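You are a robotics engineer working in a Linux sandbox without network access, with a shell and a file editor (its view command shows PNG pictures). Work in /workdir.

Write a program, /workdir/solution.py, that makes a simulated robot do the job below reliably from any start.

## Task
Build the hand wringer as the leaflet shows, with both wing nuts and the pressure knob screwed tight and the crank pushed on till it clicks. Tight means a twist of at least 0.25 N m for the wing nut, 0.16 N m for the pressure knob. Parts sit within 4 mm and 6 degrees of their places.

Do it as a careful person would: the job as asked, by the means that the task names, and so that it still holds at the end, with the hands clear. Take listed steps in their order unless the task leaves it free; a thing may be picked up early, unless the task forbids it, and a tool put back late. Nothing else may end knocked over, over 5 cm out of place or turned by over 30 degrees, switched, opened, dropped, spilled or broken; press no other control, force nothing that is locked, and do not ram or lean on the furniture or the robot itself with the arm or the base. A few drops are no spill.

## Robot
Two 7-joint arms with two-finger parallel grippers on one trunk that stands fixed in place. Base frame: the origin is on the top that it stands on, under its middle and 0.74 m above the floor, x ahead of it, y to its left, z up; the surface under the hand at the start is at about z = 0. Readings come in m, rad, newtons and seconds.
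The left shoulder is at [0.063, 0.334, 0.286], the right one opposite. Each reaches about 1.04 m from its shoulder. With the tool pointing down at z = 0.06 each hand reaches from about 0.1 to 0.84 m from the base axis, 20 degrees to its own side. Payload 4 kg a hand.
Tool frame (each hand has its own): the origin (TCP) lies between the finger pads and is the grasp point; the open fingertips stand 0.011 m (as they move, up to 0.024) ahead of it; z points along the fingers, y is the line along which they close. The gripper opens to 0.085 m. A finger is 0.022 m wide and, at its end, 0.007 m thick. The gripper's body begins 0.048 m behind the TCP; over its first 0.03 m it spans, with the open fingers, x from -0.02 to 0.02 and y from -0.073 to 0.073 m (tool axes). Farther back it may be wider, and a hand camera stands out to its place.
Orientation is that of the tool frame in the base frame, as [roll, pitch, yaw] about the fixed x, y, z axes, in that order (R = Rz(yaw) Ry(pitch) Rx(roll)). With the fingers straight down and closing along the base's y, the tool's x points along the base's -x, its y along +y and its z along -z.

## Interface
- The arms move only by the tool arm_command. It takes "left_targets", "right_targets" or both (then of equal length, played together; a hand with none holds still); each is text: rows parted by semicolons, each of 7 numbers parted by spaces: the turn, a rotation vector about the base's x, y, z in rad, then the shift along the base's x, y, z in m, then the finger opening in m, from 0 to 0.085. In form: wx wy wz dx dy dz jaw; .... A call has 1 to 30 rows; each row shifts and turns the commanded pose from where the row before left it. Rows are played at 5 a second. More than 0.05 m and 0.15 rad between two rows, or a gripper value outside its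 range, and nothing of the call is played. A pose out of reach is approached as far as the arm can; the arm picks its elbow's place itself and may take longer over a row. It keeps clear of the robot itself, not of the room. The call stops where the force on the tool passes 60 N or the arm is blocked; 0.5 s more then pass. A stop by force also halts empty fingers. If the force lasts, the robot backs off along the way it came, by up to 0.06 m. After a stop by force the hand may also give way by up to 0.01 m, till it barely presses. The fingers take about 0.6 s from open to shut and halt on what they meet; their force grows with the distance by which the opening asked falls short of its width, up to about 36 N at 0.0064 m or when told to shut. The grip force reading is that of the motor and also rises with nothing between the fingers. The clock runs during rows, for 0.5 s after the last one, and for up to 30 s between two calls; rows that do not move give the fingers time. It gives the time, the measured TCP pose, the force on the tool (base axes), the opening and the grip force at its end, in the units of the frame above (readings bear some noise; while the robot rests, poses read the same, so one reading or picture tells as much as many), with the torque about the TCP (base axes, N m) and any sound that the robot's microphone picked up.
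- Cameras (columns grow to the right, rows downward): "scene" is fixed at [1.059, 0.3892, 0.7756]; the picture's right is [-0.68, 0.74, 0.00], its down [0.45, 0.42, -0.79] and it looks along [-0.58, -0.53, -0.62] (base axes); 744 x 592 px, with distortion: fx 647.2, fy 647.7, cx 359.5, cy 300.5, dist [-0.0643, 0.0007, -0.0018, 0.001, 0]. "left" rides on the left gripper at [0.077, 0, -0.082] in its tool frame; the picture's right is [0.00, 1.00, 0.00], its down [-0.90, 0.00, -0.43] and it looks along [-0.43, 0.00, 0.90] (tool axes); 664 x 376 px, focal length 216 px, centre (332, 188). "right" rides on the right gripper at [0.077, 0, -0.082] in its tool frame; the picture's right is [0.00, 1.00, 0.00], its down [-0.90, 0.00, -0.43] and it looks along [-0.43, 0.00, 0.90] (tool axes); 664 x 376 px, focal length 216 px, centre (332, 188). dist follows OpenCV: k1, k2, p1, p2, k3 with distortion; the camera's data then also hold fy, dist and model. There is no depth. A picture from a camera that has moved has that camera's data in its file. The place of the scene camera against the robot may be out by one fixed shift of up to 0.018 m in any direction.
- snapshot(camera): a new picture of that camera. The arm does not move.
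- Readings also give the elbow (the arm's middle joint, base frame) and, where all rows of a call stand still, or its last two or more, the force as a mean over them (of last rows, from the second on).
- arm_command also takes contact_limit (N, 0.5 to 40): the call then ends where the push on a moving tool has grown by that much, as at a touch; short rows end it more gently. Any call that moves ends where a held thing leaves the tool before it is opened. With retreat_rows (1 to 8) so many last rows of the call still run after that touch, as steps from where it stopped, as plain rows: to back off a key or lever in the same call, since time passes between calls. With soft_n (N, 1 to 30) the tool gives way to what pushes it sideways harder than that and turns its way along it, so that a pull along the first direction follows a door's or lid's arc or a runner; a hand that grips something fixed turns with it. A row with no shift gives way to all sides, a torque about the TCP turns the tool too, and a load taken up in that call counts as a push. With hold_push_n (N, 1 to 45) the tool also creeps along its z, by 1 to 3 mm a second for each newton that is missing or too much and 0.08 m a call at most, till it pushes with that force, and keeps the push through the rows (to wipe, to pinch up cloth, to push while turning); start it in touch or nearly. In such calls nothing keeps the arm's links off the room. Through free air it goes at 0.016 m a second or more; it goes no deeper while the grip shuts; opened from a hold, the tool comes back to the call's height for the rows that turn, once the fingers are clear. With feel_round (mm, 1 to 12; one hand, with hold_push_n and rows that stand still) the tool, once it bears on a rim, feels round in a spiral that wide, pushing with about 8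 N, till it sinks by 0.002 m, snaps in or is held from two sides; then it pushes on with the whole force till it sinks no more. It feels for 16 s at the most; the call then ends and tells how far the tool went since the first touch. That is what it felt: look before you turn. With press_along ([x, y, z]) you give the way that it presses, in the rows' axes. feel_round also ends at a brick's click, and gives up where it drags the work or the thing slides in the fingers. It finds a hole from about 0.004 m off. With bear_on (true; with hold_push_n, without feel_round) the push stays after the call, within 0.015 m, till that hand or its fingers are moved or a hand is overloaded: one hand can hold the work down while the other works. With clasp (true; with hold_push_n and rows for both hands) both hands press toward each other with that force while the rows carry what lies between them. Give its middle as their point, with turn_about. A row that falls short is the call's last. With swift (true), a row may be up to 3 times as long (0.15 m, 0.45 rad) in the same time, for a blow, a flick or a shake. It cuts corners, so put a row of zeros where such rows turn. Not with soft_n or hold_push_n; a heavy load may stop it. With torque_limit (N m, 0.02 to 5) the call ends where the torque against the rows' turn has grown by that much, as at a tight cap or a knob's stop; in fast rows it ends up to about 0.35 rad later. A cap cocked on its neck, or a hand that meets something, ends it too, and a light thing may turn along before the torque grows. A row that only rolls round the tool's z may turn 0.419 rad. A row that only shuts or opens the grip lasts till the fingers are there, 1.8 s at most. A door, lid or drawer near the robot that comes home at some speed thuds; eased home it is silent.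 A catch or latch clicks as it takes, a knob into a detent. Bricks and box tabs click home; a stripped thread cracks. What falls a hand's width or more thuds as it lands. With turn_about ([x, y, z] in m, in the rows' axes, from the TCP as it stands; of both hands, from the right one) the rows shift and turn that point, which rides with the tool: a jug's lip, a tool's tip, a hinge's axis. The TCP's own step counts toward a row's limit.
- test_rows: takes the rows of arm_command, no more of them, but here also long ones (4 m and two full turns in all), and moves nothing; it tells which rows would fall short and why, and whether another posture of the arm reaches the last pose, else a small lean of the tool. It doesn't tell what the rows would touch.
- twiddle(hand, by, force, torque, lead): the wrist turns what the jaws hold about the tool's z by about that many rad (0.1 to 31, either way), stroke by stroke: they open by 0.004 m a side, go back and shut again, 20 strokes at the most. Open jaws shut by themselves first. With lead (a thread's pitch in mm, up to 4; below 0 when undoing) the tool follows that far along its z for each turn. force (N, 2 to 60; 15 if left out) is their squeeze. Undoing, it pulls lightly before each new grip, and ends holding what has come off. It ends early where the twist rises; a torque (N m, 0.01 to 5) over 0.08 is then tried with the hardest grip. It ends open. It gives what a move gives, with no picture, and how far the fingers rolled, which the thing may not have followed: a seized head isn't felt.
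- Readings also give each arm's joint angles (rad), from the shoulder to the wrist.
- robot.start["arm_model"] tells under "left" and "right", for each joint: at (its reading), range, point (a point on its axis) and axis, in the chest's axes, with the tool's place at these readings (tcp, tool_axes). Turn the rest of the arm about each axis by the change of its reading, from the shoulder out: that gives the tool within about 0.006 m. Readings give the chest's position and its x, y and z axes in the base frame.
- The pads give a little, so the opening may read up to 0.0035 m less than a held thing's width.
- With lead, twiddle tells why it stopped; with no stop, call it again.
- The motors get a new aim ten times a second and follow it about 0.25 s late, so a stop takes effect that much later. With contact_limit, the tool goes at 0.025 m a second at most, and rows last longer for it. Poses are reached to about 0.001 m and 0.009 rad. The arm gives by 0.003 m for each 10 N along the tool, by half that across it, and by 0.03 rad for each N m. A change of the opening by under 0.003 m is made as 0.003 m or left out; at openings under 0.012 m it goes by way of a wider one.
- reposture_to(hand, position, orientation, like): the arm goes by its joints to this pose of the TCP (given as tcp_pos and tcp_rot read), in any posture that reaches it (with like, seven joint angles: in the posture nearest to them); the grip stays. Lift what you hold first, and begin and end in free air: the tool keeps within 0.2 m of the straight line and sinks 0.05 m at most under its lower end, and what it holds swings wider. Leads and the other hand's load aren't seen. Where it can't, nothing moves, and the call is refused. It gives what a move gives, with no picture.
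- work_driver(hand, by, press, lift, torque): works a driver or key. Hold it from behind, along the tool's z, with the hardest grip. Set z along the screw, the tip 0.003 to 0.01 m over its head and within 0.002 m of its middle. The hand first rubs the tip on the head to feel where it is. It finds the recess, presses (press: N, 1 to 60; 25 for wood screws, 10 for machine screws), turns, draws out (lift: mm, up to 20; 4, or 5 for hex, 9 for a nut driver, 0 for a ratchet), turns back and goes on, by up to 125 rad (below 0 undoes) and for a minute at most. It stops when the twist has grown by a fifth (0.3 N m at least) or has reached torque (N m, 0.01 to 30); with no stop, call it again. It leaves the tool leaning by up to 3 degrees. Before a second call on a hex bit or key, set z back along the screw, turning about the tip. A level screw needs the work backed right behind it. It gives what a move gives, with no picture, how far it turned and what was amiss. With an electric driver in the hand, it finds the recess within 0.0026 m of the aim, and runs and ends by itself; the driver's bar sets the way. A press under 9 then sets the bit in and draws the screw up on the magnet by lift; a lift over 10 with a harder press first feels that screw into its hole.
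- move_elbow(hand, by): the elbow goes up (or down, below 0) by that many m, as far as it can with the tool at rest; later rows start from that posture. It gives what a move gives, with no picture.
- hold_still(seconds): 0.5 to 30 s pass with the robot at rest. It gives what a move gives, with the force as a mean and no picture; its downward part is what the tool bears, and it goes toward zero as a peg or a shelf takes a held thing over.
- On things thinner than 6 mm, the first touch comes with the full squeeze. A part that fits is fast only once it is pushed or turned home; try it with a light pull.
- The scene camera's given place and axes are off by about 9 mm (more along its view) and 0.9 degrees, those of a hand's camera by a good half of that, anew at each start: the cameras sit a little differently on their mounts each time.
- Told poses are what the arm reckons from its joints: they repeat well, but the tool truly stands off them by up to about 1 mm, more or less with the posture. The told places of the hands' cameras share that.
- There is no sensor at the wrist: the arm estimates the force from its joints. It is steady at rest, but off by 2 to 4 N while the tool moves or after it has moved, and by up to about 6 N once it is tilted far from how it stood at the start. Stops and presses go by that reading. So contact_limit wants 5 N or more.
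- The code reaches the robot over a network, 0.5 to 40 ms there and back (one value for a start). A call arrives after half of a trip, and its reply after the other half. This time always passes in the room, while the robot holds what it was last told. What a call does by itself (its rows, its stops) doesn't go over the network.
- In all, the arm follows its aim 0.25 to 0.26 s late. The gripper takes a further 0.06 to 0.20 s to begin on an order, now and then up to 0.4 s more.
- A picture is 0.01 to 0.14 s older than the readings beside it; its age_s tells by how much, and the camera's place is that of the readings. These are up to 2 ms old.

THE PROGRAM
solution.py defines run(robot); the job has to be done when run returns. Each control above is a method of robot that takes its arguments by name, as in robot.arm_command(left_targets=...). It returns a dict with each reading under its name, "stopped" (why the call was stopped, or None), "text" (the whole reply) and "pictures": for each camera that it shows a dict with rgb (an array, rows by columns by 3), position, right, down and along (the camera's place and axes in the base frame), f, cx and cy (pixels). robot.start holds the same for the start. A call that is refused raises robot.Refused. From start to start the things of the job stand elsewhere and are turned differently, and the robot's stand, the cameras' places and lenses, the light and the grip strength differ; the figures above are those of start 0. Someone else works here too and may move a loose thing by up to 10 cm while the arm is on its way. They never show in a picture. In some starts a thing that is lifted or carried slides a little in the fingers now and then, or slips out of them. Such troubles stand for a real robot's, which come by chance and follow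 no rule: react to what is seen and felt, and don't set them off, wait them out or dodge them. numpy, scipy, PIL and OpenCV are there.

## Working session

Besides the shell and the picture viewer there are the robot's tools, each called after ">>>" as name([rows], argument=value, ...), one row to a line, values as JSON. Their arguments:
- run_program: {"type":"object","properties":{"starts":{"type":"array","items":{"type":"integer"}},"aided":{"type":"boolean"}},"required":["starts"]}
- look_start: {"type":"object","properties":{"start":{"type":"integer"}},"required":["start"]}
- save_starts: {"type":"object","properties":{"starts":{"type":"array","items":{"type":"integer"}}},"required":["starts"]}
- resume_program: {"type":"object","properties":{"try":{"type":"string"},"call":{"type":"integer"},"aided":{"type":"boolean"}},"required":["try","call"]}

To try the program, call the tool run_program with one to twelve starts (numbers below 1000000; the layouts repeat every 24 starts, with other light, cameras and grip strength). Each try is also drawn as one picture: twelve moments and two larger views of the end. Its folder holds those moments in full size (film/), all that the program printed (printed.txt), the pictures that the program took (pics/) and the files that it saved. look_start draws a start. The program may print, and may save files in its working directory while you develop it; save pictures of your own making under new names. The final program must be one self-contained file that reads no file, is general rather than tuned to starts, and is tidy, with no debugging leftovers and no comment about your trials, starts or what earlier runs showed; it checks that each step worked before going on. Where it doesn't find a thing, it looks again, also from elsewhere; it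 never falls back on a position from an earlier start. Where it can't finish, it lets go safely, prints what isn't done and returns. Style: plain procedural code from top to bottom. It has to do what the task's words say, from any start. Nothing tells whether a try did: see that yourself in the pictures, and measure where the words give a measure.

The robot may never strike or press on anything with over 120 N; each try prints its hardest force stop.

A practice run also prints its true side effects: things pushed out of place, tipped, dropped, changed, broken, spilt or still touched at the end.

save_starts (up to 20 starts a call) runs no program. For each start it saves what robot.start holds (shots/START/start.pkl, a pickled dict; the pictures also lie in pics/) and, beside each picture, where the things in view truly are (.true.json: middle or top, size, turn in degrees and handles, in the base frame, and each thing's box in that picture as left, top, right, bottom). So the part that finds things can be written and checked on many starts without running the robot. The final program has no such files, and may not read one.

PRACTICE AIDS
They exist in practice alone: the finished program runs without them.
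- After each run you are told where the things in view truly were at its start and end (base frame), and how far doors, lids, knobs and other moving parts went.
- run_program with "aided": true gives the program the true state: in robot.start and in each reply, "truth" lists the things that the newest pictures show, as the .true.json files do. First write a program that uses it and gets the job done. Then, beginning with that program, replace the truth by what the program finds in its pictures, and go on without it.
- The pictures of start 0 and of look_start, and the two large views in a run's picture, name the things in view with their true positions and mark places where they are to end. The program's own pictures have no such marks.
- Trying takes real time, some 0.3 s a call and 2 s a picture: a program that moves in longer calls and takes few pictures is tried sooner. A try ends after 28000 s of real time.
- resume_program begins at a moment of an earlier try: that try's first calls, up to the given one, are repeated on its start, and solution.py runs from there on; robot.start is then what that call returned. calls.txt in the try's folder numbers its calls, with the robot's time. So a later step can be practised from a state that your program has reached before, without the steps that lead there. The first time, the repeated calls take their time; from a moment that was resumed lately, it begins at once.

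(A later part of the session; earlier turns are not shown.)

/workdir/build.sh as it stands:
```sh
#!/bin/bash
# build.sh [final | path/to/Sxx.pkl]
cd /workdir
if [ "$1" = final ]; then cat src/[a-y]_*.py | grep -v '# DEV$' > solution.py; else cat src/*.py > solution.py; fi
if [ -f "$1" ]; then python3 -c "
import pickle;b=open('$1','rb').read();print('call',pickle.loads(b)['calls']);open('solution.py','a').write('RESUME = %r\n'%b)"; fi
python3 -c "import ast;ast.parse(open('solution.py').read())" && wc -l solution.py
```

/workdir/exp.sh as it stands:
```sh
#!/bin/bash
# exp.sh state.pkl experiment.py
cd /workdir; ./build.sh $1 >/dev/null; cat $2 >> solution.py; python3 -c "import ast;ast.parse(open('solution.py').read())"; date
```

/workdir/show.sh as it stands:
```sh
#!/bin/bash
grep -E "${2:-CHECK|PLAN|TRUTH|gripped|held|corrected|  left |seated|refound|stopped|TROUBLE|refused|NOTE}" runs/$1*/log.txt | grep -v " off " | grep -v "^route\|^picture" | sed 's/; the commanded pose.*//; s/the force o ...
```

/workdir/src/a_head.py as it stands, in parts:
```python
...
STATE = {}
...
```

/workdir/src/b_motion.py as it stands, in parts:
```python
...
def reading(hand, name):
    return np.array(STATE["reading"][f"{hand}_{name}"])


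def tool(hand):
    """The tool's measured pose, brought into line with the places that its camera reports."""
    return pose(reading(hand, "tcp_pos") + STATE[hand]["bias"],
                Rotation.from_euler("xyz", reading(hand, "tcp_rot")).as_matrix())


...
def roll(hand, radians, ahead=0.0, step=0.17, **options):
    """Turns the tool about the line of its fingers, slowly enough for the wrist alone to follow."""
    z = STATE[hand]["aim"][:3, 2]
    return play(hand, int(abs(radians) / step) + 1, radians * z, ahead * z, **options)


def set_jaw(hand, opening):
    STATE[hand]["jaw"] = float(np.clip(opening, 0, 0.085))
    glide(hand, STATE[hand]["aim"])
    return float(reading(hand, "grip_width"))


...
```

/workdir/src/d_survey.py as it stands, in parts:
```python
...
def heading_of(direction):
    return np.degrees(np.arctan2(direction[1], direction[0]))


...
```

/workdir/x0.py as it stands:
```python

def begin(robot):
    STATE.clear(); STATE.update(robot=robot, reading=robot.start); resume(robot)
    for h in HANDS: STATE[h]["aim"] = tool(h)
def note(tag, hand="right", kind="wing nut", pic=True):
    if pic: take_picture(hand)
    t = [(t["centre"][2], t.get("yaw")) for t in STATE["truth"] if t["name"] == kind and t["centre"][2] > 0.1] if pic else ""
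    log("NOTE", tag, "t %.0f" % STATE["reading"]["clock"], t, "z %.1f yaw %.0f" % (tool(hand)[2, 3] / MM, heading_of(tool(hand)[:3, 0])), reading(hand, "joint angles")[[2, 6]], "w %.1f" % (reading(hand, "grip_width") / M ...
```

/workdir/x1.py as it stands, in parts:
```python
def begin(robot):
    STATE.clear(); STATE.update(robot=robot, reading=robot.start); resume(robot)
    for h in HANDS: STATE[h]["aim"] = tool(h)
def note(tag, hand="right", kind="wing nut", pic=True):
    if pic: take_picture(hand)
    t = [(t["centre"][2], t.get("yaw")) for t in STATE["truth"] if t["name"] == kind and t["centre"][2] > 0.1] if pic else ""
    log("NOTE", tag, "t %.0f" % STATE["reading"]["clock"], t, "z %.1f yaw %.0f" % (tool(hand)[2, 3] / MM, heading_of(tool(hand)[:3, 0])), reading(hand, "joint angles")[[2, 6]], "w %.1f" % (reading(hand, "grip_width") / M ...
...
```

```bash
cd /workdir; ./show.sh 013
```

```text
NOTE start t 817 [(0.197, 178.0)] z 212.3 yaw 0 [-0.003  0.246] w 17.9 35.7 T -0.2 F 0.0
375 arm_command {'torque_limit': 0.3} 819.9 stopped in row 8 (right hand): the torque grew by the amount asked
NOTE fwd 0 t 820  z 212.1 yaw -62 [ 0.077 -0.812] w 17.9 36.0 T -0.02 F 0.9
NOTE creep 0 t 821 [(0.197, 110.0)] z 212.1 yaw -68 [ 0.084 -0.916] w 17.9 35.7 T 0.06 F -1.0
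NOTE creep 1 t 822 [(0.197, 104.0)] z 211.9 yaw -74 [ 0.091 -1.018] w 17.9 35.9 T -0.05 F -1.0
NOTE creep 2 t 823 [(0.197, 99.0)] z 211.8 yaw -79 [ 0.098 -1.114] w 17.9 35.7 T -0.05 F -0.3
NOTE creep 3 t 824 [(0.197, 93.0)] z 211.8 yaw -85 [ 0.105 -1.216] w 17.9 35.6 T 0.03 F 0.1
NOTE creep 4 t 826 [(0.197, 87.0)] z 211.7 yaw -90 [ 0.112 -1.314] w 17.9 36.2 T 0.04 F -0.3
NOTE creep 5 t 827 [(0.197, 81.0)] z 211.7 yaw -96 [ 0.119 -1.414] w 17.9 35.7 T 0.03 F -0.3
NOTE creep 6 t 828 [(0.197, 76.0)] z 211.6 yaw -102 [ 0.126 -1.513] w 17.9 35.5 T 0.01 F -0.9
NOTE creep 7 t 829 [(0.197, 70.0)] z 211.5 yaw -108 [ 0.133 -1.614] w 17.9 36.1 T 0.03 F -0.3
NOTE creep 8 t 830 [(0.197, 64.0)] z 211.5 yaw -113 [ 0.14  -1.714] w 17.9 35.8 T 0.11 F 0.8
NOTE creep 9 t 831 [(0.197, 59.0)] z 211.5 yaw -119 [ 0.147 -1.813] w 17.9 35.9 T -0.01 F 0.5
NOTE creep 10 t 832 [(0.197, 53.0)] z 211.5 yaw -125 [ 0.154 -1.911] w 17.9 36.2 T 0.09 F 1.7
NOTE creep 11 t 833 [(0.197, 47.0)] z 211.3 yaw -130 [ 0.162 -2.005] w 17.9 35.8 T 0.13 F 0.7
NOTE creep 12 t 834 [(0.197, 41.0)] z 211.3 yaw -137 [ 0.169 -2.114] w 17.9 36.1 T 0.09 F 0.1
NOTE creep 13 t 836 [(0.197, 36.0)] z 211.3 yaw -142 [ 0.176 -2.204] w 17.9 36.0 T 0.04 F 0.4
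```

```bash
cd /workdir && cat x0.py - > x1.py <<'EOF'
def run(robot):
    begin(robot); h = "right"; STATE[h]["jaw"] = 0.0
    note("start", pic=False)
    def slip():
        t = [t["yaw"] for t in STATE["truth"] if t["name"] == "wing nut" and t["centre"][2] > 0.1][0]
        return (t - heading_of(tool(h)[:3, 0]) + 90) % 180 - 90
    for k in range(20):
        if k < 8:
            roll(h, np.pi, 0.0012); note("fwd %d" % k, pic=k in (3, 7))
        else:
            for j in range(6):
                roll(h, np.pi / 6, 0.0002); note("fwd %d.%d" % (k, j))
                if abs(slip()) > 7: break
            if abs(slip()) > 7: break
        set_jaw(h, 0.048)
        roll(h, -np.pi, -0.0006)
        set_jaw(h, 0.0)
    for k in range(10):
        if reading(h, "joint angles")[6] < -2.95: break
        roll(h, 0.1, 0, 0.05); note("creep %d slip %.0f" % (k, slip()))
EOF
./exp.sh runs/011_start0/S11.pkl x1.py
```

```text
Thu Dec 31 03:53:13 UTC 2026
```

>>> resume_program(try="011_start0", call=392, aided=true)

```text
start 0: the program ran to its end; ended at 918 s after 56 calls; force stops 1, the hardest at 78 N; side effects: wr bar is still touched; wr washer1 is still touched; wr nut1 is still touched; picture: runs/014_start0/film.png
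truly, at the start (base frame, m): drip pan middle [0.475, 0.198, 0.011], turned 157.0 degrees; lower bearing middle [0.453, -0.41, 0.013], turned 70.0 degrees; upper bearing middle [0.571, -0.595, 0.013], turned 24.0 degrees; lower bearing middle [0.369, -0.457, 0.013], turned -27.0 degrees; upper bearing middle [0.548, -0.53, 0.013], turned 165.0 degrees; lower roller middle [0.364, -0.537, 0.026], turned 93.0 degrees; upper roller middle [0.386, -0.616, 0.026], turned 93.0 degrees; leaf spring middle [0.372, 0.064, 0.01], turned 178.0 degrees; top bar middle [0.356, -0.77, 0.01], turned 15.0 degrees; wringer washer middle [0.559, -0.277, 0.017], turned 89.0 degrees; wringer washer middle [0.56, -0.223, 0.017], turned 89.0 degrees; feed board middle [0.312, -0.044, 0.006], turned -162.0 degrees; wing nut middle [0.497, -0.148, 0.011], turned 93.0 degrees; wing nut middle [0.49, -0.345, 0.011], turned 140.0 degrees; pressure knob middle [0.47, -0.253, 0.017], turned 14.0 degrees; wringer crank middle [0.56, 0.022, 0.012], turned 163.0 degrees
truly, at the end (base frame, m): drip pan middle [0.325, -0.29, 0.027], turned 90.0 degrees; lower bearing middle [0.326, -0.402, 0.069], turned 90.0 degrees; upper bearing middle [0.325, -0.178, 0.125], turned 90.0 degrees; lower bearing middle [0.325, -0.178, 0.069], turned 90.0 degrees; upper bearing middle [0.325, -0.402, 0.127], turned -90.0 degrees; lower roller middle [0.326, -0.273, 0.078], turned 0.0 degrees; upper roller middle [0.324, -0.29, 0.117], turned -180.0 degrees; leaf spring middle [0.326, -0.29, 0.149], turned -90.0 degrees; top bar middle [0.325, -0.291, 0.175], turned -90.0 degrees; wringer washer middle [0.306, -0.178, 0.178], turned -111.0 degrees; wringer washer middle [0.345, -0.402, 0.179], turned 161.0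 degrees; feed board middle [0.312, -0.044, 0.006], turned -162.0 degrees; wing nut middle [0.497, -0.148, 0.011], turned 93.0 degrees; wing nut middle [0.344, -0.402, 0.192], turned 128.0 degrees; pressure knob middle [0.47, -0.253, 0.017], turned 14.0 degrees; wringer crank middle [0.56, 0.022, 0.012], turned 163.0 degrees
```

```bash
cd /workdir; ./show.sh 014
```

```text
NOTE start t 814  z 210.7 yaw 0 [-0.003  0.248] w 17.9 23.9 T 0.04 F -3.4
NOTE fwd 0 t 819  z 210.7 yaw 180 [ 0.216 -2.878] w 17.9 23.5 T 0.04 F 2.4
NOTE fwd 1 t 830  z 209.6 yaw -180 [ 0.243 -2.875] w 17.9 36.0 T -0.02 F 2.8
NOTE fwd 2 t 841  z 207.7 yaw 180 [ 0.265 -2.873] w 17.9 36.1 T -0.09 F 2.9
NOTE fwd 3 t 852 [(0.195, -179.0)] z 204.9 yaw 180 [ 0.283 -2.864] w 17.9 35.9 T 0.04 F 2.8
NOTE fwd 4 t 863  z 203.0 yaw -180 [ 0.3  -2.85] w 17.9 36.0 T 0.01 F 3.3
NOTE fwd 5 t 875  z 201.9 yaw -180 [ 0.326 -2.838] w 17.9 35.8 T 0.16 F 4.5
395 arm_command {} 882.3 stopped in row 1 (right hand): the force on the tool passed its limit at 78 N (the readings are from after the stop)
396 arm_command {} 886.6  NOTE stops so far: 1, the hardest at 78 N
NOTE fwd 6 t 887  z 202.2 yaw -180 [ 0.328 -2.838] w 16.3 35.9 T 0.01 F 12.7
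397 arm_command {} 888.1  NOTE stops so far: 1, the hardest at 78 N
398 arm_command {} 892.4  NOTE stops so far: 1, the hardest at 78 N
399 arm_command {} 894.0  NOTE stops so far: 1, the hardest at 78 N
400 arm_command {} 898.3  NOTE stops so far: 1, the hardest at 78 N
NOTE fwd 7 t 898 [(0.193, -157.0)] z 202.2 yaw -180 [ 0.342 -2.831] w 16.3 35.7 T 0.09 F 16.9
402 arm_command {} 899.7  NOTE stops so far: 1, the hardest at 78 N
403 arm_command {} 904.0  NOTE stops so far: 1, the hardest at 78 N
404 arm_command {} 905.1  NOTE stops so far: 1, the hardest at 78 N
405 arm_command {} 906.4  NOTE stops so far: 1, the hardest at 78 N
NOTE fwd 8.0 t 906 [(0.193, -175.0)] z 200.7 yaw -29 [ 0.117 -0.243] w 20.5 35.9 T 0.2 F 11.4
407 arm_command {} 907.5  NOTE stops so far: 1, the hardest at 78 N
NOTE creep 0 slip 34 t 908 [(0.193, 179.0)] z 201.5 yaw -35 [ 0.126 -0.347] w 20.5 36.2 T 0.2 F 10.9
409 arm_command {} 908.7  NOTE stops so far: 1, the hardest at 78 N
NOTE creep 1 slip 35 t 909 [(0.193, 174.0)] z 202.1 yaw -41 [ 0.134 -0.44 ] w 20.5 35.1 T 0.1 F 11.3
411 arm_command {} 909.8  NOTE stops so far: 1, the hardest at 78 N
NOTE creep 2 slip 35 t 910 [(0.193, 168.0)] z 202.4 yaw -47 [ 0.145 -0.541] w 20.5 35.8 T 0.01 F 10.4
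413 arm_command {} 911.0  NOTE stops so far: 1, the hardest at 78 N
NOTE creep 3 slip 34 t 911 [(0.193, 162.0)] z 202.7 yaw -52 [ 0.154 -0.639] w 20.5 35.1 T 0.06 F 11.1
415 arm_command {} 912.1  NOTE stops so far: 1, the hardest at 78 N
NOTE creep 4 slip 34 t 912 [(0.193, 156.0)] z 202.8 yaw -58 [ 0.162 -0.737] w 20.5 35.4 T 0.12 F 10.7
417 arm_command {} 913.2  NOTE stops so far: 1, the hardest at 78 N
NOTE creep 5 slip 35 t 913 [(0.193, 151.0)] z 203.0 yaw -64 [ 0.171 -0.834] w 20.5 35.9 T 0.17 F 11.6
419 arm_command {} 914.4  NOTE stops so far: 1, the hardest at 78 N
NOTE creep 6 slip 34 t 914 [(0.193, 145.0)] z 203.1 yaw -69 [ 0.182 -0.932] w 20.5 35.9 T 0.09 F 10.5
421 arm_command {} 915.5  NOTE stops so far: 1, the hardest at 78 N
NOTE creep 7 slip 34 t 916 [(0.193, 139.0)] z 203.2 yaw -75 [ 0.19  -1.035] w 20.5 36.1 T 0.16 F 10.2
423 arm_command {} 916.6  NOTE stops so far: 1, the hardest at 78 N
NOTE creep 8 slip 35 t 917 [(0.193, 134.0)] z 203.1 yaw -81 [ 0.199 -1.133] w 20.5 35.5 T 0.21 F 10.7
425 arm_command {} 917.8  NOTE stops so far: 1, the hardest at 78 N
NOTE creep 9 slip 35 t 918 [(0.192, 128.0)] z 203.3 yaw -87 [ 0.209 -1.23 ] w 20.5 36.4 T 0.17 F 10.6
```

```bash
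cd /workdir && ls && wc -l src/* && cat build.sh && cat src/a_head.py
```

```text
build.sh
c0.py
dev.py
e1.py
e2.py
e3.py
exp.sh
f1.pkl
f1.py
f2.pkl
f2.py
f3.pkl
f3.py
f4.pkl
f4.py
f5.py
fit0.py
geo.py
lib0.py
m_frame.py
m_parts.py
mont.py
old_head.py
pics
runs
shots
show.sh
solution.py
src
stack.py
start0
t1.py
t2.py
t3.py
t4.py
t5.py
t6.py
t7.py
tr.py
v
x0.py
x1.py
zoom.py
  299 src/a_head.py
  281 src/b_motion.py
  352 src/c_sight.py
  235 src/d_survey.py
  255 src/e_plan.py
  302 src/f_hands.py
   20 src/y_run.py
   37 src/z_dev.py
 1781 total
#!/bin/bash
# build.sh [final | path/to/Sxx.pkl]
cd /workdir
if [ "$1" = final ]; then cat src/[a-y]_*.py | grep -v '# DEV$' > solution.py; else cat src/*.py > solution.py; fi
if [ -f "$1" ]; then python3 -c "
import pickle;b=open('$1','rb').read();print('call',pickle.loads(b)['calls']);open('solution.py','a').write('RESUME = %r\n'%b)"; fi
python3 -c "import ast;ast.parse(open('solution.py').read())" && wc -l solution.py
"""Builds the hand wringer in the order of its leaflet.

Every part has a model made of convex pieces. The hand cameras are calibrated on the wringer's frame, parts are
found by matching their models to the pictures, and grips are chosen by checking reach and room with the same models.
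Lengths are in metres, but in the tables of shapes, which are in millimetres. Poses are 4 x 4 matrices.
The wringer's own axes: x to the front (feed board), y along the rollers to the crank, z up.
"""
import functools
import itertools

import cv2
import numpy as np
from scipy.spatial import ConvexHull
from scipy.spatial.transform import Rotation

MM = 0.001
X, Y, Z = np.eye(3)
HANDS = ("right", "left")
STATE = {}


# ---------------------------------------------------------------- poses

def unit(v):
    return np.asarray(v, float) / np.linalg.norm(v, axis=-1, keepdims=True)


def pose(place=(0, 0, 0), axes=np.eye(3)):
    T = np.eye(4)
    T[:3, :3], T[:3, 3] = axes, place
    return T


def shift(x=0.0, y=0.0, z=0.0):
    return pose((x, y, z))


def nudge(v):
    """The pose made of a shift v[:3] and a rotation vector v[3:]."""
    return pose(v[:3], cv2.Rodrigues(np.array(v[3:], float))[0])


def turn(axis, degrees):
    return nudge([0, 0, 0, *np.radians(degrees) * unit(axis)])


def turn_onto(a, b):
    """The shortest turn that brings direction a onto direction b."""
    return pose(axes=Rotation.align_vectors([b], [a])[0].as_matrix())


def about(point, motion):
    """A motion carried out about a point instead of the origin."""
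    return pose(point) @ motion @ pose(-np.asarray(point))


def inv(T):
    return pose(-T[:3, :3].T @ T[:3, 3], T[:3, :3].T)


def apply(T, points):
    return np.asarray(points) @ T[:3, :3].T + T[:3, 3]


def rotvec(T):
    return Rotation.from_matrix(T[:3, :3]).as_rotvec()


def distance(A, B):
    return np.linalg.norm(A[:3, 3] - B[:3, 3])


def angle(A, B):
    return np.degrees(np.arccos(np.clip((np.sum(A[:3, :3] * B[:3, :3]) - 1) / 2, -1, 1)))


def between(u, v):
    return np.degrees(np.arccos(np.clip(np.dot(u, v), -1, 1)))


def blend(A, B, share):
    return nudge(share * np.r_[B[:3, 3] - A[:3, 3], 0, 0, 0]) @ about(
        A[:3, 3], nudge(share * np.r_[0, 0, 0, rotvec(B @ inv(A))])) @ A


DOWN = turn(Y, 180)


# ---------------------------------------------------------------- shapes

def box(x0, x1, y0, y1, z0, z1):
    return np.array(list(itertools.product((x0, x1), (y0, y1), (z0, z1))), float)


def prism(outline, y0, y1):
    """An outline in x and z, drawn out along y."""
    return np.array([(x, y, z) for x, z in outline for y in (y0, y1)], float)


def lathe(profile, x=0.0, y=0.0, sides=20):
    """A profile of (radius, z), turned about an upright axis through x, y."""
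    a = np.arange(sides) * 2 * np.pi / sides
    return np.array([(x + r * c, y + r * s, z) for r, z in profile for c, s in zip(np.cos(a), np.sin(a))])


def along_y(points):
    return points[:, [0, 2, 1]]


def make_shape(pieces, holes=(), spacing=2.0):
    """Faces and edge samples of (colour, points) pieces; holes are the (middle, normal, radius) of rims on them."""
    planes, corners, rows = [], [], []
    for number, (_, points) in enumerate(pieces):
        hull = ConvexHull(points)
        planes.append(hull.equations[np.unique(hull.equations.round(4), axis=0, return_index=True)[1]])
        corners.append(points[hull.vertices] * MM)
        for face, neighbours in enumerate(hull.neighbors):
            for k, other in enumerate(neighbours):
                n1, n2 = hull.equations[face, :3], hull.equations[other, :3]
                if other > face and n1 @ n2 < 0.99995:
                    a, b = points[np.delete(hull.simplices[face], k)]
                    length = np.linalg.norm(b - a)
                    count = max(1, round(length / spacing))
                    rows += [(*a + (b - a) * (i + 0.5) / count, *(b - a) / length, *n1, *n2, length / count, number)
                             for i in range(count)]
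    rows = np.array(rows)
    seam = np.zeros(len(rows), bool)
    for a, b in ((rows[:, 6:9], rows[:, 9:12]), (rows[:, 9:12], rows[:, 6:9])):
        onward = rows[:, :3] + 0.1 * unit(b - a * np.sum(a * b, 1, keepdims=True)) - 0.02 * a
        for number, faces in enumerate(planes):
            seam |= ((onward @ faces[:, :3].T + faces[:, 3]).max(1) < 0) & (rows[:, 13] != number)
    rows = list(rows[~seam])
    for middle, normal, radius in holes:
        u = unit(np.cross(normal, (0.6, 0.8, 0.1)))
        v = np.cross(normal, u)
        for c, s in ((np.cos(a), np.sin(a)) for a in np.arange(16) * np.pi / 8):
            rows.append((*middle + radius * (c * u + s * v), *c * v - s * u, *normal, *normal, radius * np.pi / 8, -1))
    rows = np.array(rows)
    every = np.vstack(corners)
    return {"at": rows[:, :3] * MM, "tangent": rows[:, 3:6], "n1": rows[:, 6:9], "n2": rows[:, 9:12],
            "length": rows[:, 12] * MM, "sharp": (np.sum(rows[:, 6:9] * rows[:, 9:12], 1) < 0.85) | (rows[:, 13] < 0),
            "piece": rows[:, 13].astype(int), "planes": [faces * (1, 1, 1, MM) for faces in planes],
            "corners": corners, "colours": [colour for colour, _ in pieces], "points": every,
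            "bounds": [(c.min(0), c.max(0)) for c in corners], "middle": (every.min(0) + every.max(0)) / 2,
            "radius": np.linalg.norm(np.ptp(every, axis=0)) / 2,
            "holes": [(np.array(middle) * MM, normal, radius * MM) for middle, normal, radius in holes]}


def frame_shape():
    pillar = np.vstack([box(6.8, 29, 103.1, 121.1, 55.6, 159.5), box(8.8, 27, 105.1, 119.1, 159.5, 164.7)])
    post = [("green", prism([(-44.5, 15), (44.5, 15), (29, 55.6), (-29, 55.6)], 103.1, 121.1)),
            ("green", pillar), ("green", pillar * (-1, 1, 1)),
            ("green", prism([(29, 51.5), (75.7, 73.8), (75.7, 80.7), (29, 80.7)], 103.1, 121.1)),
            ("steel", lathe([(4, 80.7), (4, 92.4), (2.5, 95.8)], 56, 112, 12))]
    pieces = [("brown", box(-59.5, 84.5, -137.2, 137.2, 0, 15.1))]
    for side in (1, -1):
        pieces += [(colour, points * (1, side, 1)) for colour, points in post]
        pieces += [("steel", lathe([(4, 164.7), (4, 191.5), (3, 193.7)], -19 * side, 112 * side, 12)),
                   ("brown", box(30.3 * side, 34.6 * side, -70.2, 70.2, 15.1, 19.3))]
    return make_shape(pieces, spacing=3)


def bearing_shape(colour, notch_up):
    cheek = prism([(6.3, 0), (18.5, 0), (18.5, 26), (8.8, 26), (6.3, 21.7)], 9.9, 14.8)
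    pieces = [box(-6.3, 6.3, -14.8, 14.8, 0, 14.5)] + [cheek * (x, y, 1) for x in (1, -1) for y in (1, -1)]
    return make_shape([(colour, p if notch_up else p * (1, 1, -1) + (0, 0, 26)) for p in pieces], spacing=1.5)


def roller_shape(colour, with_crank_end):
    pieces = [(colour, lathe([(18, -93), (20, -91), (20, 91), (18, 93)], sides=28)),
              ("steel", lathe([(11, -95.5), (11, 95.5)])),
              ("steel", lathe([(6, -130), (6, 163 if with_crank_end else 130)]))]
    if with_crank_end:
        pieces.append(("steel", lathe([(10, 142), (10, 148)])))
    return make_shape([(c, along_y(p)) for c, p in pieces], spacing=4)


def spring_shape():
    bow = [(y, 15.6 * (1 - (y / 101) ** 2)) for y in np.linspace(-101, 101, 10)]
    pieces = [np.array([(x, y, z + up) for x in (-12, 12) for y, z in bow[i:i + 2] for up in (0, 3.8)])
              for i in range(9)]
    pieces += [box(-5.7, 5.7, 101 * side, 124 * side, 0, 3.8) for side in (1, -1)]
    return make_shape([("slate", p) for p in pieces], spacing=3)


def pan_shape():
    rim = [(x * (23.8 + 5 * np.cos(a)), y * (94.8 + 5 * np.sin(a)), z) for x in (1, -1) for y in (1, -1)
           for a in np.linspace(0, np.pi / 2, 3) for z in (0, 21.7)]
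    return make_shape([("steel", np.array(rim))], spacing=3)


WING = prism([(7.5, 1.5), (9.5, 1.5), (19, 14.3), (18, 21.2), (12, 21.2), (7.1, 11.3)], -2, 2)
SHAPES = {
    "frame": frame_shape(),
    "leaflet": make_shape([("paper", prism([(0, 0), (-150, 260), (-150, 0)], -217.5, 217.5))], spacing=8),
    "roller rest": make_shape([("wood", box(-75, 75, -72, 72, 0, 16))], spacing=5),
    "drip pan": pan_shape(),
    "lower bearing": bearing_shape("black", True),
    "upper bearing": bearing_shape("red", False),
    "lower roller": roller_shape("cream", True),
    "upper roller": roller_shape("blue", False),
    "leaf spring": spring_shape(),
    "top bar": make_shape([("green", box(-28, 28, -128, 128, 0, 12)), ("brass", lathe([(13, 12), (13, 20)]))],
                          [((-19, 112, 12), Z, 5), ((19, -112, 12), Z, 5), ((0, 0, 20), Z, 4.8)], 3),
    "washer": make_shape([("steel", lathe([(11.1, 0), (11.1, 2.5)]))], [((0, 0, 2.5), Z, 4.5)], 1.5),
    "wing nut": make_shape([("brass", lathe([(9, 0), (9, 11.3)])), ("brass", WING), ("brass", WING * (-1, 1, 1))],
                           [((0, 0, 11.3), Z, 4.2), ((0, 0, 0), -Z, 4.2)], 1.5),
    "pressure knob": make_shape([("steel", lathe([(3, 0), (4, 2), (4, 25.3)], sides=12)),
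                                 ("black", lathe([(8, 25.3), (8, 35)])),
                                 ("black", lathe([(17, 35), (17, 48), (14, 50)]))], spacing=1.5),
    "feed board": make_shape([("wood", box(-22, 22, -128, 128, 0, 10.7))],
                             [((0, 112, 10.7), Z, 5), ((0, -112, 10.7), Z, 5)], 3),
    "crank": make_shape([("green", along_y(lathe([(12.5, 0), (12.5, 19), (10.5, 21)]))),
                         ("green", box(-6.3, 6.3, 0.6, 6.8, -61.5, -10)),
                         ("wood", along_y(lathe([(6, 6.8), (9.5, 31), (9.2, 62), (5.5, 68)], 0, -55)))],
                        [((0, 0, 0), -Y, 7.5)], 1.5),
    "rack": make_shape([("wood", box(-29, 29, -89.3, 89.3, 0, 6.3)), ("wood", lathe([(11, 6.3), (11, 34.4)], 0, 58.1)),
                        ("wood", box(-21.4, 21.4, -65.9, -58.7, 6.3, 15.7)),
                        ("wood", box(-21.4, 21.4, -11.6, -4.4, 6.3, 15.7))], [((0, 58.1, 34.4), Z, 4.9)]),
}
# The ways each kind can lie: which of its own directions points down, and the turn after which it looks the same.
BEARING_RESTS = [(-Z, 180), (Z, 180), (X, 360), (Y, 360)]
RESTS = {
    "frame": [(-Z, 360)], "leaflet": [(-Z, 180)], "rack": [(-Z, 360)], "drip pan": [(-Z, 180)], "feed board": [(-Z, 180)],
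    "lower bearing": BEARING_RESTS, "upper bearing": BEARING_RESTS, "washer": [(-Z, 1)],
    "lower roller": [(-Z, 360)], "upper roller": [(-Z, 180)], "top bar": [(-Z, 180)],
    "leaf spring": [(-Z, 180), (X, 360)],
    "wing nut": [(-Z, 180), (Z, 180), (unit((0, 1, 0.1)), 360)],
    "pressure knob": [(X, 360), (Z, 1), (unit((1, 0, -0.39)), 360)],
    "crank": [(X, 360), (-X, 360), (-Y, 360)],
}
# The height at which a kind's outline is sought when it lies on the top.
LEVELS = {"frame": 0.015, "leaflet": 0.0, "rack": 0.006, "drip pan": 0.018, "feed board": 0.01, "lower bearing": 0.015,
          "upper bearing": 0.015, "washer": 0.018, "lower roller": 0.026, "upper roller": 0.026, "top bar": 0.011,
          "leaf spring": 0.012, "wing nut": 0.01, "pressure knob": 0.02, "crank": 0.013}
# The heights at which the rack and the roller rest hold their parts.
FLOORS = {"washer": 0.0157, "lower roller": 0.006, "upper roller": 0.006}


def fingertip(opening):
    """How far the fingertips stand ahead of the TCP: they swing forward as they close."""
    return np.sqrt(0.0575 ** 2 - (opening / 2 - 0.0055) ** 2) - 0.033


@functools.cache
def hand_shape(opening_mm, count):
    """So many pieces of the hand, in its tool frame: first the fingers, then the palm, the camera and the wrist."""
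    half, tip = opening_mm / 2, fingertip(opening_mm * MM) / MM
    pad = box(-11, 11, half, half + 7, tip - 37.5, tip)
    back = box(-11, 11, half + 3, half + 13, tip - 39, tip - 6)
    elbow = -68 - 0.25 * opening_mm
    outer = np.vstack([box(-13.5, 13.5, half + 1, half + 22, tip - 45, tip - 38),
                       box(-13.5, 13.5, half + 20, half + 32, tip - 56, tip - 46),
                       box(-13.5, 13.5, 52, 64 + opening_mm / 12, elbow - 10, elbow + 3)])
    inner = np.vstack([box(-19.5, 19.5, half + 1, half + 13, tip - 52, tip - 41), box(-19.5, 19.5, 6, 20, -92, -82)])
    pieces = [p * (1, side, 1) for p in (pad, back, outer, inner) for side in (1, -1)]
    pieces += [np.vstack([box(-15, 15, -20, 20, -50, -47), box(-19, 19, -42, 42, -90, -70)]),
               lathe([(34, -88), (38, -100), (38, -160)], sides=10), box(-56, -30, -20, 20, -128, -75),
               prism([(62, -86), (84, -76), (98, -105), (40, -130), (36, -115)], -22, 22),
               lathe([(47, -160), (47, -330)], sides=10), box(40, 88, -46, 46, -208, -158)]
    return make_shape([("hand", p) for p in pieces[:count]], spacing=5)


def hand_model(opening, whole=True):
    return hand_shape(round(min(max(float(opening), 0), 0.085) / MM), 14 if whole else 9)


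def depth_in(shape, points, reach):
    """The least distance of the points from the shape (below zero inside it), or reach if they are all farther."""
    least = reach
    for faces, (low, high) in zip(shape["planes"], shape["bounds"]):
        near = points[np.all((points > low - least.clip(0)) & (points < high + least.clip(0)), 1)]
        if len(near):
            least = min(least, (near @ faces[:, :3].T + faces[:, 3]).max(1).min())
    return least


def clearance(a, A, b, B, reach=0.02):
    """The room between two shapes at the poses A and B, up to reach."""
    reach = np.float64(reach)
    if np.linalg.norm(apply(A, a["middle"]) - apply(B, b["middle"])) > a["radius"] + b["radius"] + reach:
        return reach
    a_in_b = inv(B) @ A
    return depth_in(a, apply(inv(a_in_b), b["at"]), depth_in(b, apply(a_in_b, a["at"]), reach))


def hidden(shape, points, eye):
    """Which of the points the shape hides from the eye, all in the shape's frame."""
    out = np.zeros(len(points), bool)
    for faces in shape["planes"]:
        start = points @ faces[:, :3].T + faces[:, 3] + 0.05 * MM
        rate = faces[:, :3] @ eye + faces[:, 3] + 0.05 * MM - start
        crossing = -start / np.where(np.abs(rate) < 1e-12, 1e-12, rate)
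        out |= np.where(rate < 0, crossing, 0).max(1).clip(0) < np.where(rate >= 0, crossing, 1).min(1).clip(None, 1)
    return out


def lowest(shape, T):
    return apply(T, shape["points"])[:, 2].min()
```

```bash
cd /workdir && cat src/b_motion.py
```

```text
# ---------------------------------------------------------------- the arms

def order(name, **arguments):
    reply = getattr(STATE["robot"], name)(**arguments)
    if "left_tcp_pos" in reply:
        STATE["reading"] = reply
    STATE["calls"] = STATE.get("calls", 0) + 1; STATE["truth"] = reply.get("truth") or STATE.get("truth")  # DEV
    log(STATE["calls"], name, {k: v for k, v in arguments.items() if "targets" not in k and k not in ("like", "orientation", "position")}, reply.get("clock"), reply["stopped"] or "", *["NOTE " + l for l in reply["text"].splitlines() if not l.startswith(("left_", "right_", "clock", "chest", "right joints", "left joints", "stopped")) and name != "snapshot"])  # DEV
    return reply


def reading(hand, name):
    return np.array(STATE["reading"][f"{hand}_{name}"])


def tool(hand):
    """The tool's measured pose, brought into line with the places that its camera reports."""
    return pose(reading(hand, "tcp_pos") + STATE[hand]["bias"],
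                Rotation.from_euler("xyz", reading(hand, "tcp_rot")).as_matrix())


def set_up_arm(hand):
    """Reads the arm as a ball shoulder, a hinge elbow and a ball wrist."""
    start = STATE["reading"]
    model = start["arm_model"][hand]
    shoulder, elbow, wrist, tcp = np.array([*model["point"][1::2], model["tcp"]])
    links = np.array([elbow - shoulder, wrist - elbow, tcp - wrist])
    signs = np.ones(7)
    signs[::2] = np.sign(np.sum(np.vstack([Z, links]) * model["axis"][::2], 1))
    arm = STATE[hand] = {"shoulder": shoulder + start["chest position"], "lengths": np.linalg.norm(links, axis=1),
                         "signs": signs, "range": np.array(model["range"]), "flange": np.eye(3),
                         "bias": np.zeros(3), "jaw": 0.085, "held": None, "mount": np.eye(4)}
    arm["aim"] = tool(hand)
    arm["flange"] = forward(hand, model["at"])[0][:3, :3].T @ np.array(model["tool_axes"]).T


def forward(hand, joints):
    """The tool's pose at these joint angles, and the places of shoulder, elbow and wrist."""
    arm = STATE[hand]
    q = arm["signs"] * joints
    axes, places = np.eye(3), [arm["shoulder"]]
    for angles, length in zip(q[:6].reshape(3, 2), arm["lengths"]):
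        axes = axes @ Rotation.from_euler("ZY", angles).as_matrix()
        places.append(places[-1] + length * axes[:, 2])
    return pose(places[3], axes @ turn(Z, np.degrees(q[6]))[:3, :3] @ arm["flange"]), np.array(places[:3])


def aim_link(axes, direction, bend):
    """The two joint angles that point a link along direction, and the link's axes then."""
    d = np.einsum("nji,nj->ni", axes, direction)
    roll, pitch = np.arctan2(bend * d[:, 1], bend * d[:, 0]), bend * np.arccos(d[:, 2].clip(-1, 1))
    return roll, pitch, axes @ Rotation.from_euler("ZY", np.c_[roll, pitch]).as_matrix()


def postures(hand, T):
    """Joint angles that reach T with the elbow raised and the joints off their stops, each with its strain."""
    arm = STATE[hand]
    upper, fore, last = arm["lengths"]
    span = T[:3, 3] - last * T[:3, 2] - arm["shoulder"]
    far = np.linalg.norm(span)
    if not 0.265 < far < upper + fore - 0.012:
        return np.zeros((0, 7)), np.zeros(0)
    swivel, shoulder_bend, wrist_bend = np.array(list(
        itertools.product(np.radians(np.arange(-80, 81, 10)), (1, -1), (1, -1)))).T
    side = unit(np.cross(Z, span))
    ahead = (upper ** 2 - fore ** 2 + far ** 2) / (2 * far)
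    elbow = ahead * span / far + np.sqrt(upper ** 2 - ahead ** 2) * (
        np.outer(np.cos(swivel), np.cross(span / far, side)) + np.outer(np.sin(swivel), side))
    q1, q2, axes = aim_link(np.tile(np.eye(3), (len(elbow), 1, 1)), elbow / upper, shoulder_bend)
    q3, q4, axes = aim_link(axes, (span - elbow) / fore, 1)
    q5, q6, axes = aim_link(axes, np.tile(T[:3, 2], (len(elbow), 1)), wrist_bend)
    rest = np.einsum("nji,j->ni", axes, T[:3, :3] @ arm["flange"][0])
    q = np.c_[q1, q2, q3, q4, q5, q6, np.arctan2(rest[:, 1], rest[:, 0])] * arm["signs"]
    slack = np.minimum(q - arm["range"][:, 0], arm["range"][:, 1] - q)
    strain = (np.sum((0.45 - slack).clip(0) ** 2, 1) * 10 + swivel ** 2 + 0.3 * q[:, 2] ** 2 + 0.1 * q[:, 4] ** 2
              + 10 * (0.4 - np.abs(q6)).clip(0) ** 2)
    good = (slack.min(1) > 0.1) & (elbow[:, 2] > -0.02)
    return q[good], strain[good]


def posture(hand, T, near=None, pull=0.1):
    """The easiest posture that reaches T, drawn toward the joint angles near; None where there is none."""
    q, strain = postures(hand, T)
    if near is not None:
        strain = strain + pull * np.sum((q - near) ** 2, 1)
    return q[strain.argmin()] if len(q) else None


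def arm_spine(hand, joints):
    """Points along the middle of the upper arm, the forearm and the wrist."""
    T, places = forward(hand, joints)
    places = np.vstack([places, apply(T, (0, 0, -0.12))])
    return np.vstack([np.linspace(a, b, 10) for a, b in zip(places, places[1:])])


def links_clear(hand, joints, other_joints=None):
    """Whether the links keep off the top, the tall things, the trunk and, where its joints are given, the other arm."""
    spine = arm_spine(hand, joints)
    column = np.linspace(STATE[hand]["shoulder"] * (1, 1, 0), STATE[hand]["shoulder"], 8)
    trunk = [np.linspace((0, 0, 0), (0, 0, 0.9), 20), column * (1, -1, 1)]
    if other_joints is not None:
        trunk.append(arm_spine(other_hand(hand), other_joints))
    return (spine[:20, 2].min() > 0.065 and np.linalg.norm(spine[:, None] - np.vstack(trunk), axis=2).min() > 0.115
            and np.linalg.norm(spine[18:, None] - column, axis=2).min() > 0.125
            and all(depth_in(SHAPES[thing["kind"]], apply(inv(thing["at"]), spine[2:20]), np.float64(0.1)) > 0.065
                    for thing in STATE["things"] if thing["kind"] in ("frame", "leaflet")))


def other_hand(hand):
    return HANDS[1 - HANDS.index(hand)]


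def loose_things(but=()):
    """The things whose places are known and that no hand holds."""
    but = [*but, *(STATE[hand]["held"]["thing"] for hand in HANDS if STATE[hand]["held"])]
    return [thing for thing in STATE["things"] if not thing.get("lost") and not any(thing is other for other in but)]


def is_clear(shape, T, margin, things):
    """Whether a shape at T keeps the margin from all these things."""
    points = apply(T, shape["points"])
    low, high = points.min(0) - margin, points.max(0) + margin
    for thing in things:
        theirs = apply(thing["at"], SHAPES[thing["kind"]]["points"])
        if np.all(theirs.max(0) > low) and np.all(theirs.min(0) < high):
            if clearance(shape, T, SHAPES[thing["kind"]], thing["at"], margin) < margin:
                return False
    return True


def hand_and_load(hand):
    """The shapes that move with a hand, and their poses in its tool frame."""
    held = STATE[hand]["held"]
    if not held:
        return [(hand_model(STATE[hand]["jaw"]), np.eye(4))]
    return [(hand_model(held["width"]), np.eye(4)), (SHAPES[held["thing"]["kind"]], inv(held["at"]))]


def way_clear(hand, poses, margin, floor):
    """Whether the hand and what it holds keep the margin from everything and stay above the floor at these poses."""
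    things, other = loose_things(), other_hand(hand)
    return all(lowest(shape, T @ offset) > floor and is_clear(shape, T @ offset, margin, things)
               and all(clearance(shape, T @ offset, theirs, tool(other) @ B, margin) >= margin
                       for theirs, B in hand_and_load(other))
               for T in poses for shape, offset in hand_and_load(hand))


def line(A, B, step=0.02):
    count = int(max(distance(A, B) / step, angle(A, B) / 8)) + 1
    return [blend(A, B, (i + 1) / count) for i in range(count)]


def after_move(hand, reply, goal):
    """Notes where the hand is aimed now, and where what it holds has got to."""
    arm = STATE[hand]
    arrived = not reply["stopped"] and distance(tool(hand), goal) < 0.005 and angle(tool(hand), goal) < 2.5
    arm["aim"] = goal if arrived else tool(hand)
    log("   ", hand, "off", (tool(hand)[:3, 3] - goal[:3, 3]) / MM, "%.1f" % angle(tool(hand), goal), "q", reading(hand, "joint angles"), "F", reading(hand, "wrist_force"), "T", reading(hand, "ft_torque"), "w %.1f" % (reading(hand, "grip_width") / MM))  # DEV
    for holder in HANDS:
        held = STATE[holder]["held"]
        if held:
            held["thing"]["at"] = STATE[holder]["aim"] @ inv(held["at"])
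            if reading(holder, "grip_width") < held["width"] - 0.0055:
                held["thing"]["lost"], STATE[holder]["held"] = True, None
                raise RuntimeError(f"the {held['thing']['kind']} slipped out of the fingers")
    return arrived


def play(hand, count, rotation, offset, **options):
    """Turns and shifts the tool in so many equal rows; tells whether it arrived."""
    start = STATE[hand]["aim"]
    row = " ".join(f"{value:.6f}" for value in (*rotation / count, *offset / count, STATE[hand]["jaw"]))
    reply = order("arm_command", **{f"{hand}_targets": "; ".join([row] * count)}, **options)
    return after_move(hand, reply, pose(offset) @ about(start[:3, 3], nudge([0, 0, 0, *rotation])) @ start)


def glide(hand, goal, step=0.04, **options):
    """Moves the tool along a straight line; tells whether it arrived."""
    start = STATE[hand]["aim"]
    count = min(int(max(distance(start, goal) / step, angle(start, goal) / 7)) + 1, 30)
    return play(hand, count, rotvec(goal @ inv(start)), (goal - start)[:3, 3], **options)


def roll(hand, radians, ahead=0.0, step=0.17, **options):
    """Turns the tool about the line of its fingers, slowly enough for the wrist alone to follow."""
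    z = STATE[hand]["aim"][:3, 2]
    return play(hand, int(abs(radians) / step) + 1, radians * z, ahead * z, **options)


def set_jaw(hand, opening):
    STATE[hand]["jaw"] = float(np.clip(opening, 0, 0.085))
    glide(hand, STATE[hand]["aim"])
    return float(reading(hand, "grip_width"))


def swing(hand, joints, goal):
    """Moves by the joints to the posture that reaches goal, in stages; tells whether it arrived."""
    start = reading(hand, "joint angles")
    stages = int(np.abs((joints - start) * (1, 1, 1, 1, 1, 1, 0.4)).max() / 0.9) + 1
    for stage in range(1, stages + 1):
        like = start + (joints - start) * stage / stages
        T = goal if stage == stages else forward(hand, like)[0]
        try:
            reply = order("reposture_to", hand=hand, position=(T[:3, 3] - STATE[hand]["bias"]).tolist(), like=like.tolist(),
                          orientation=Rotation.from_matrix(T[:3, :3]).as_euler("xyz").tolist())
        except STATE["robot"].Refused as refusal:
            log("refused", refusal)  # DEV
            return False
        if not after_move(hand, reply, T):
            return False
    return True


def swing_clear(hand, start, end):
    path = np.linspace(start, end, int(np.abs(end - start).max() / 0.07) + 3)[1:]
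    return (all(links_clear(hand, q, reading(other_hand(hand), "joint angles")) for q in path[::2])
            and way_clear(hand, [forward(hand, q)[0] for q in path[::-1]], 0.02, STATE["floor"]))


def raised(hand, T, joints):
    """T and poses ever higher above it to which the hand has a straight way, each with its posture."""
    found = [(T, joints)]
    inward = unit((STATE[hand]["shoulder"] - T[:3, 3]) * (1, 1, 0))
    for rise in (0.05, 0.1, 0.16, 0.23, 0.3):
        for way in (Z, Z + 0.5 * inward, Z - T[:3, 2], Z - 0.5 * inward):
            up = pose(rise * way / way[2].clip(1)) @ T
            q = posture(hand, up, joints, 100)
            if q is not None and np.abs(q - joints).max() < 1.3 and way_clear(hand, line(T, up, 0.03)[1:], 0.001, 0):
                found.append((up, q))
                break
    return found


def routes(hand, goal, joints):
    """Clear routes to the goal, the shortest first: a straight rise, swings of the joints, a straight way down."""
    here = (STATE[hand]["aim"], reading(hand, "joint angles"))
    if swing_clear(hand, here[1], joints):
        yield [here, (goal, joints)]
    pairs = sorted(itertools.product(raised(hand, *here), raised(hand, goal, joints)),
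                   key=lambda pair: 2 * max(pair[0][0][2, 3], pair[1][0][2, 3]) + pair[0][0][2, 3] + pair[1][0][2, 3])
    for first, last in pairs[1:]:
        if swing_clear(hand, first[1], last[1]):
            yield [first, last]
    chance = np.random.default_rng(0)
    for _ in range(150):
        first, last = pairs[chance.integers(len(pairs))]
        q = first[1] + (last[1] - first[1]) * chance.random(7) + chance.normal((0, -0.25, 0, 0, 0, 0, 0), 0.3)
        q = q.clip(*(STATE[hand]["range"] + (0.25, -0.25)).T)
        if swing_clear(hand, first[1], q) and swing_clear(hand, q, last[1]):
            yield [first, (forward(hand, q)[0], q), last]


def travel(hand, goal, joints=None):
    """Takes the hand to goal through free air; tells whether it got there."""
    arm = STATE[hand]
    joints = posture(hand, goal, reading(hand, "joint angles")) if joints is None else joints
    for failures in range(3 * (joints is not None)):
        route = next(itertools.islice(routes(hand, goal, joints), failures, None), None)
        if route is None:
            break
        log("route", hand, [T[:3, 3] for T, _ in route], goal[:3, 3])  # DEV
        if ((route[0][0] is arm["aim"] or glide(hand, route[0][0])) and all(swing(hand, q, T) for T, q in route[1:])
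                and (route[-1][0] is goal or glide(hand, goal))):
            return True
    return False


def go(hand, goal, near=None):
    """Takes the hand to goal, in the posture nearest to the joint angles near if they are given."""
    if not travel(hand, goal, None if near is None else posture(hand, goal, near, 100)):
        raise RuntimeError(f"the {hand} hand found no way to its goal")


def park(hand):
    """Draws the hand back to its own side, out of the other's way."""
    side = np.sign(STATE[hand]["shoulder"][1])
    goal = pose(STATE[hand]["shoulder"] * (1, 1, 0) + (0.22, 0.2 * side, 0.36)) @ turn(Z, -90 * side) @ DOWN
    if distance(STATE[hand]["aim"], goal) > 0.01:
        go(hand, goal)
```

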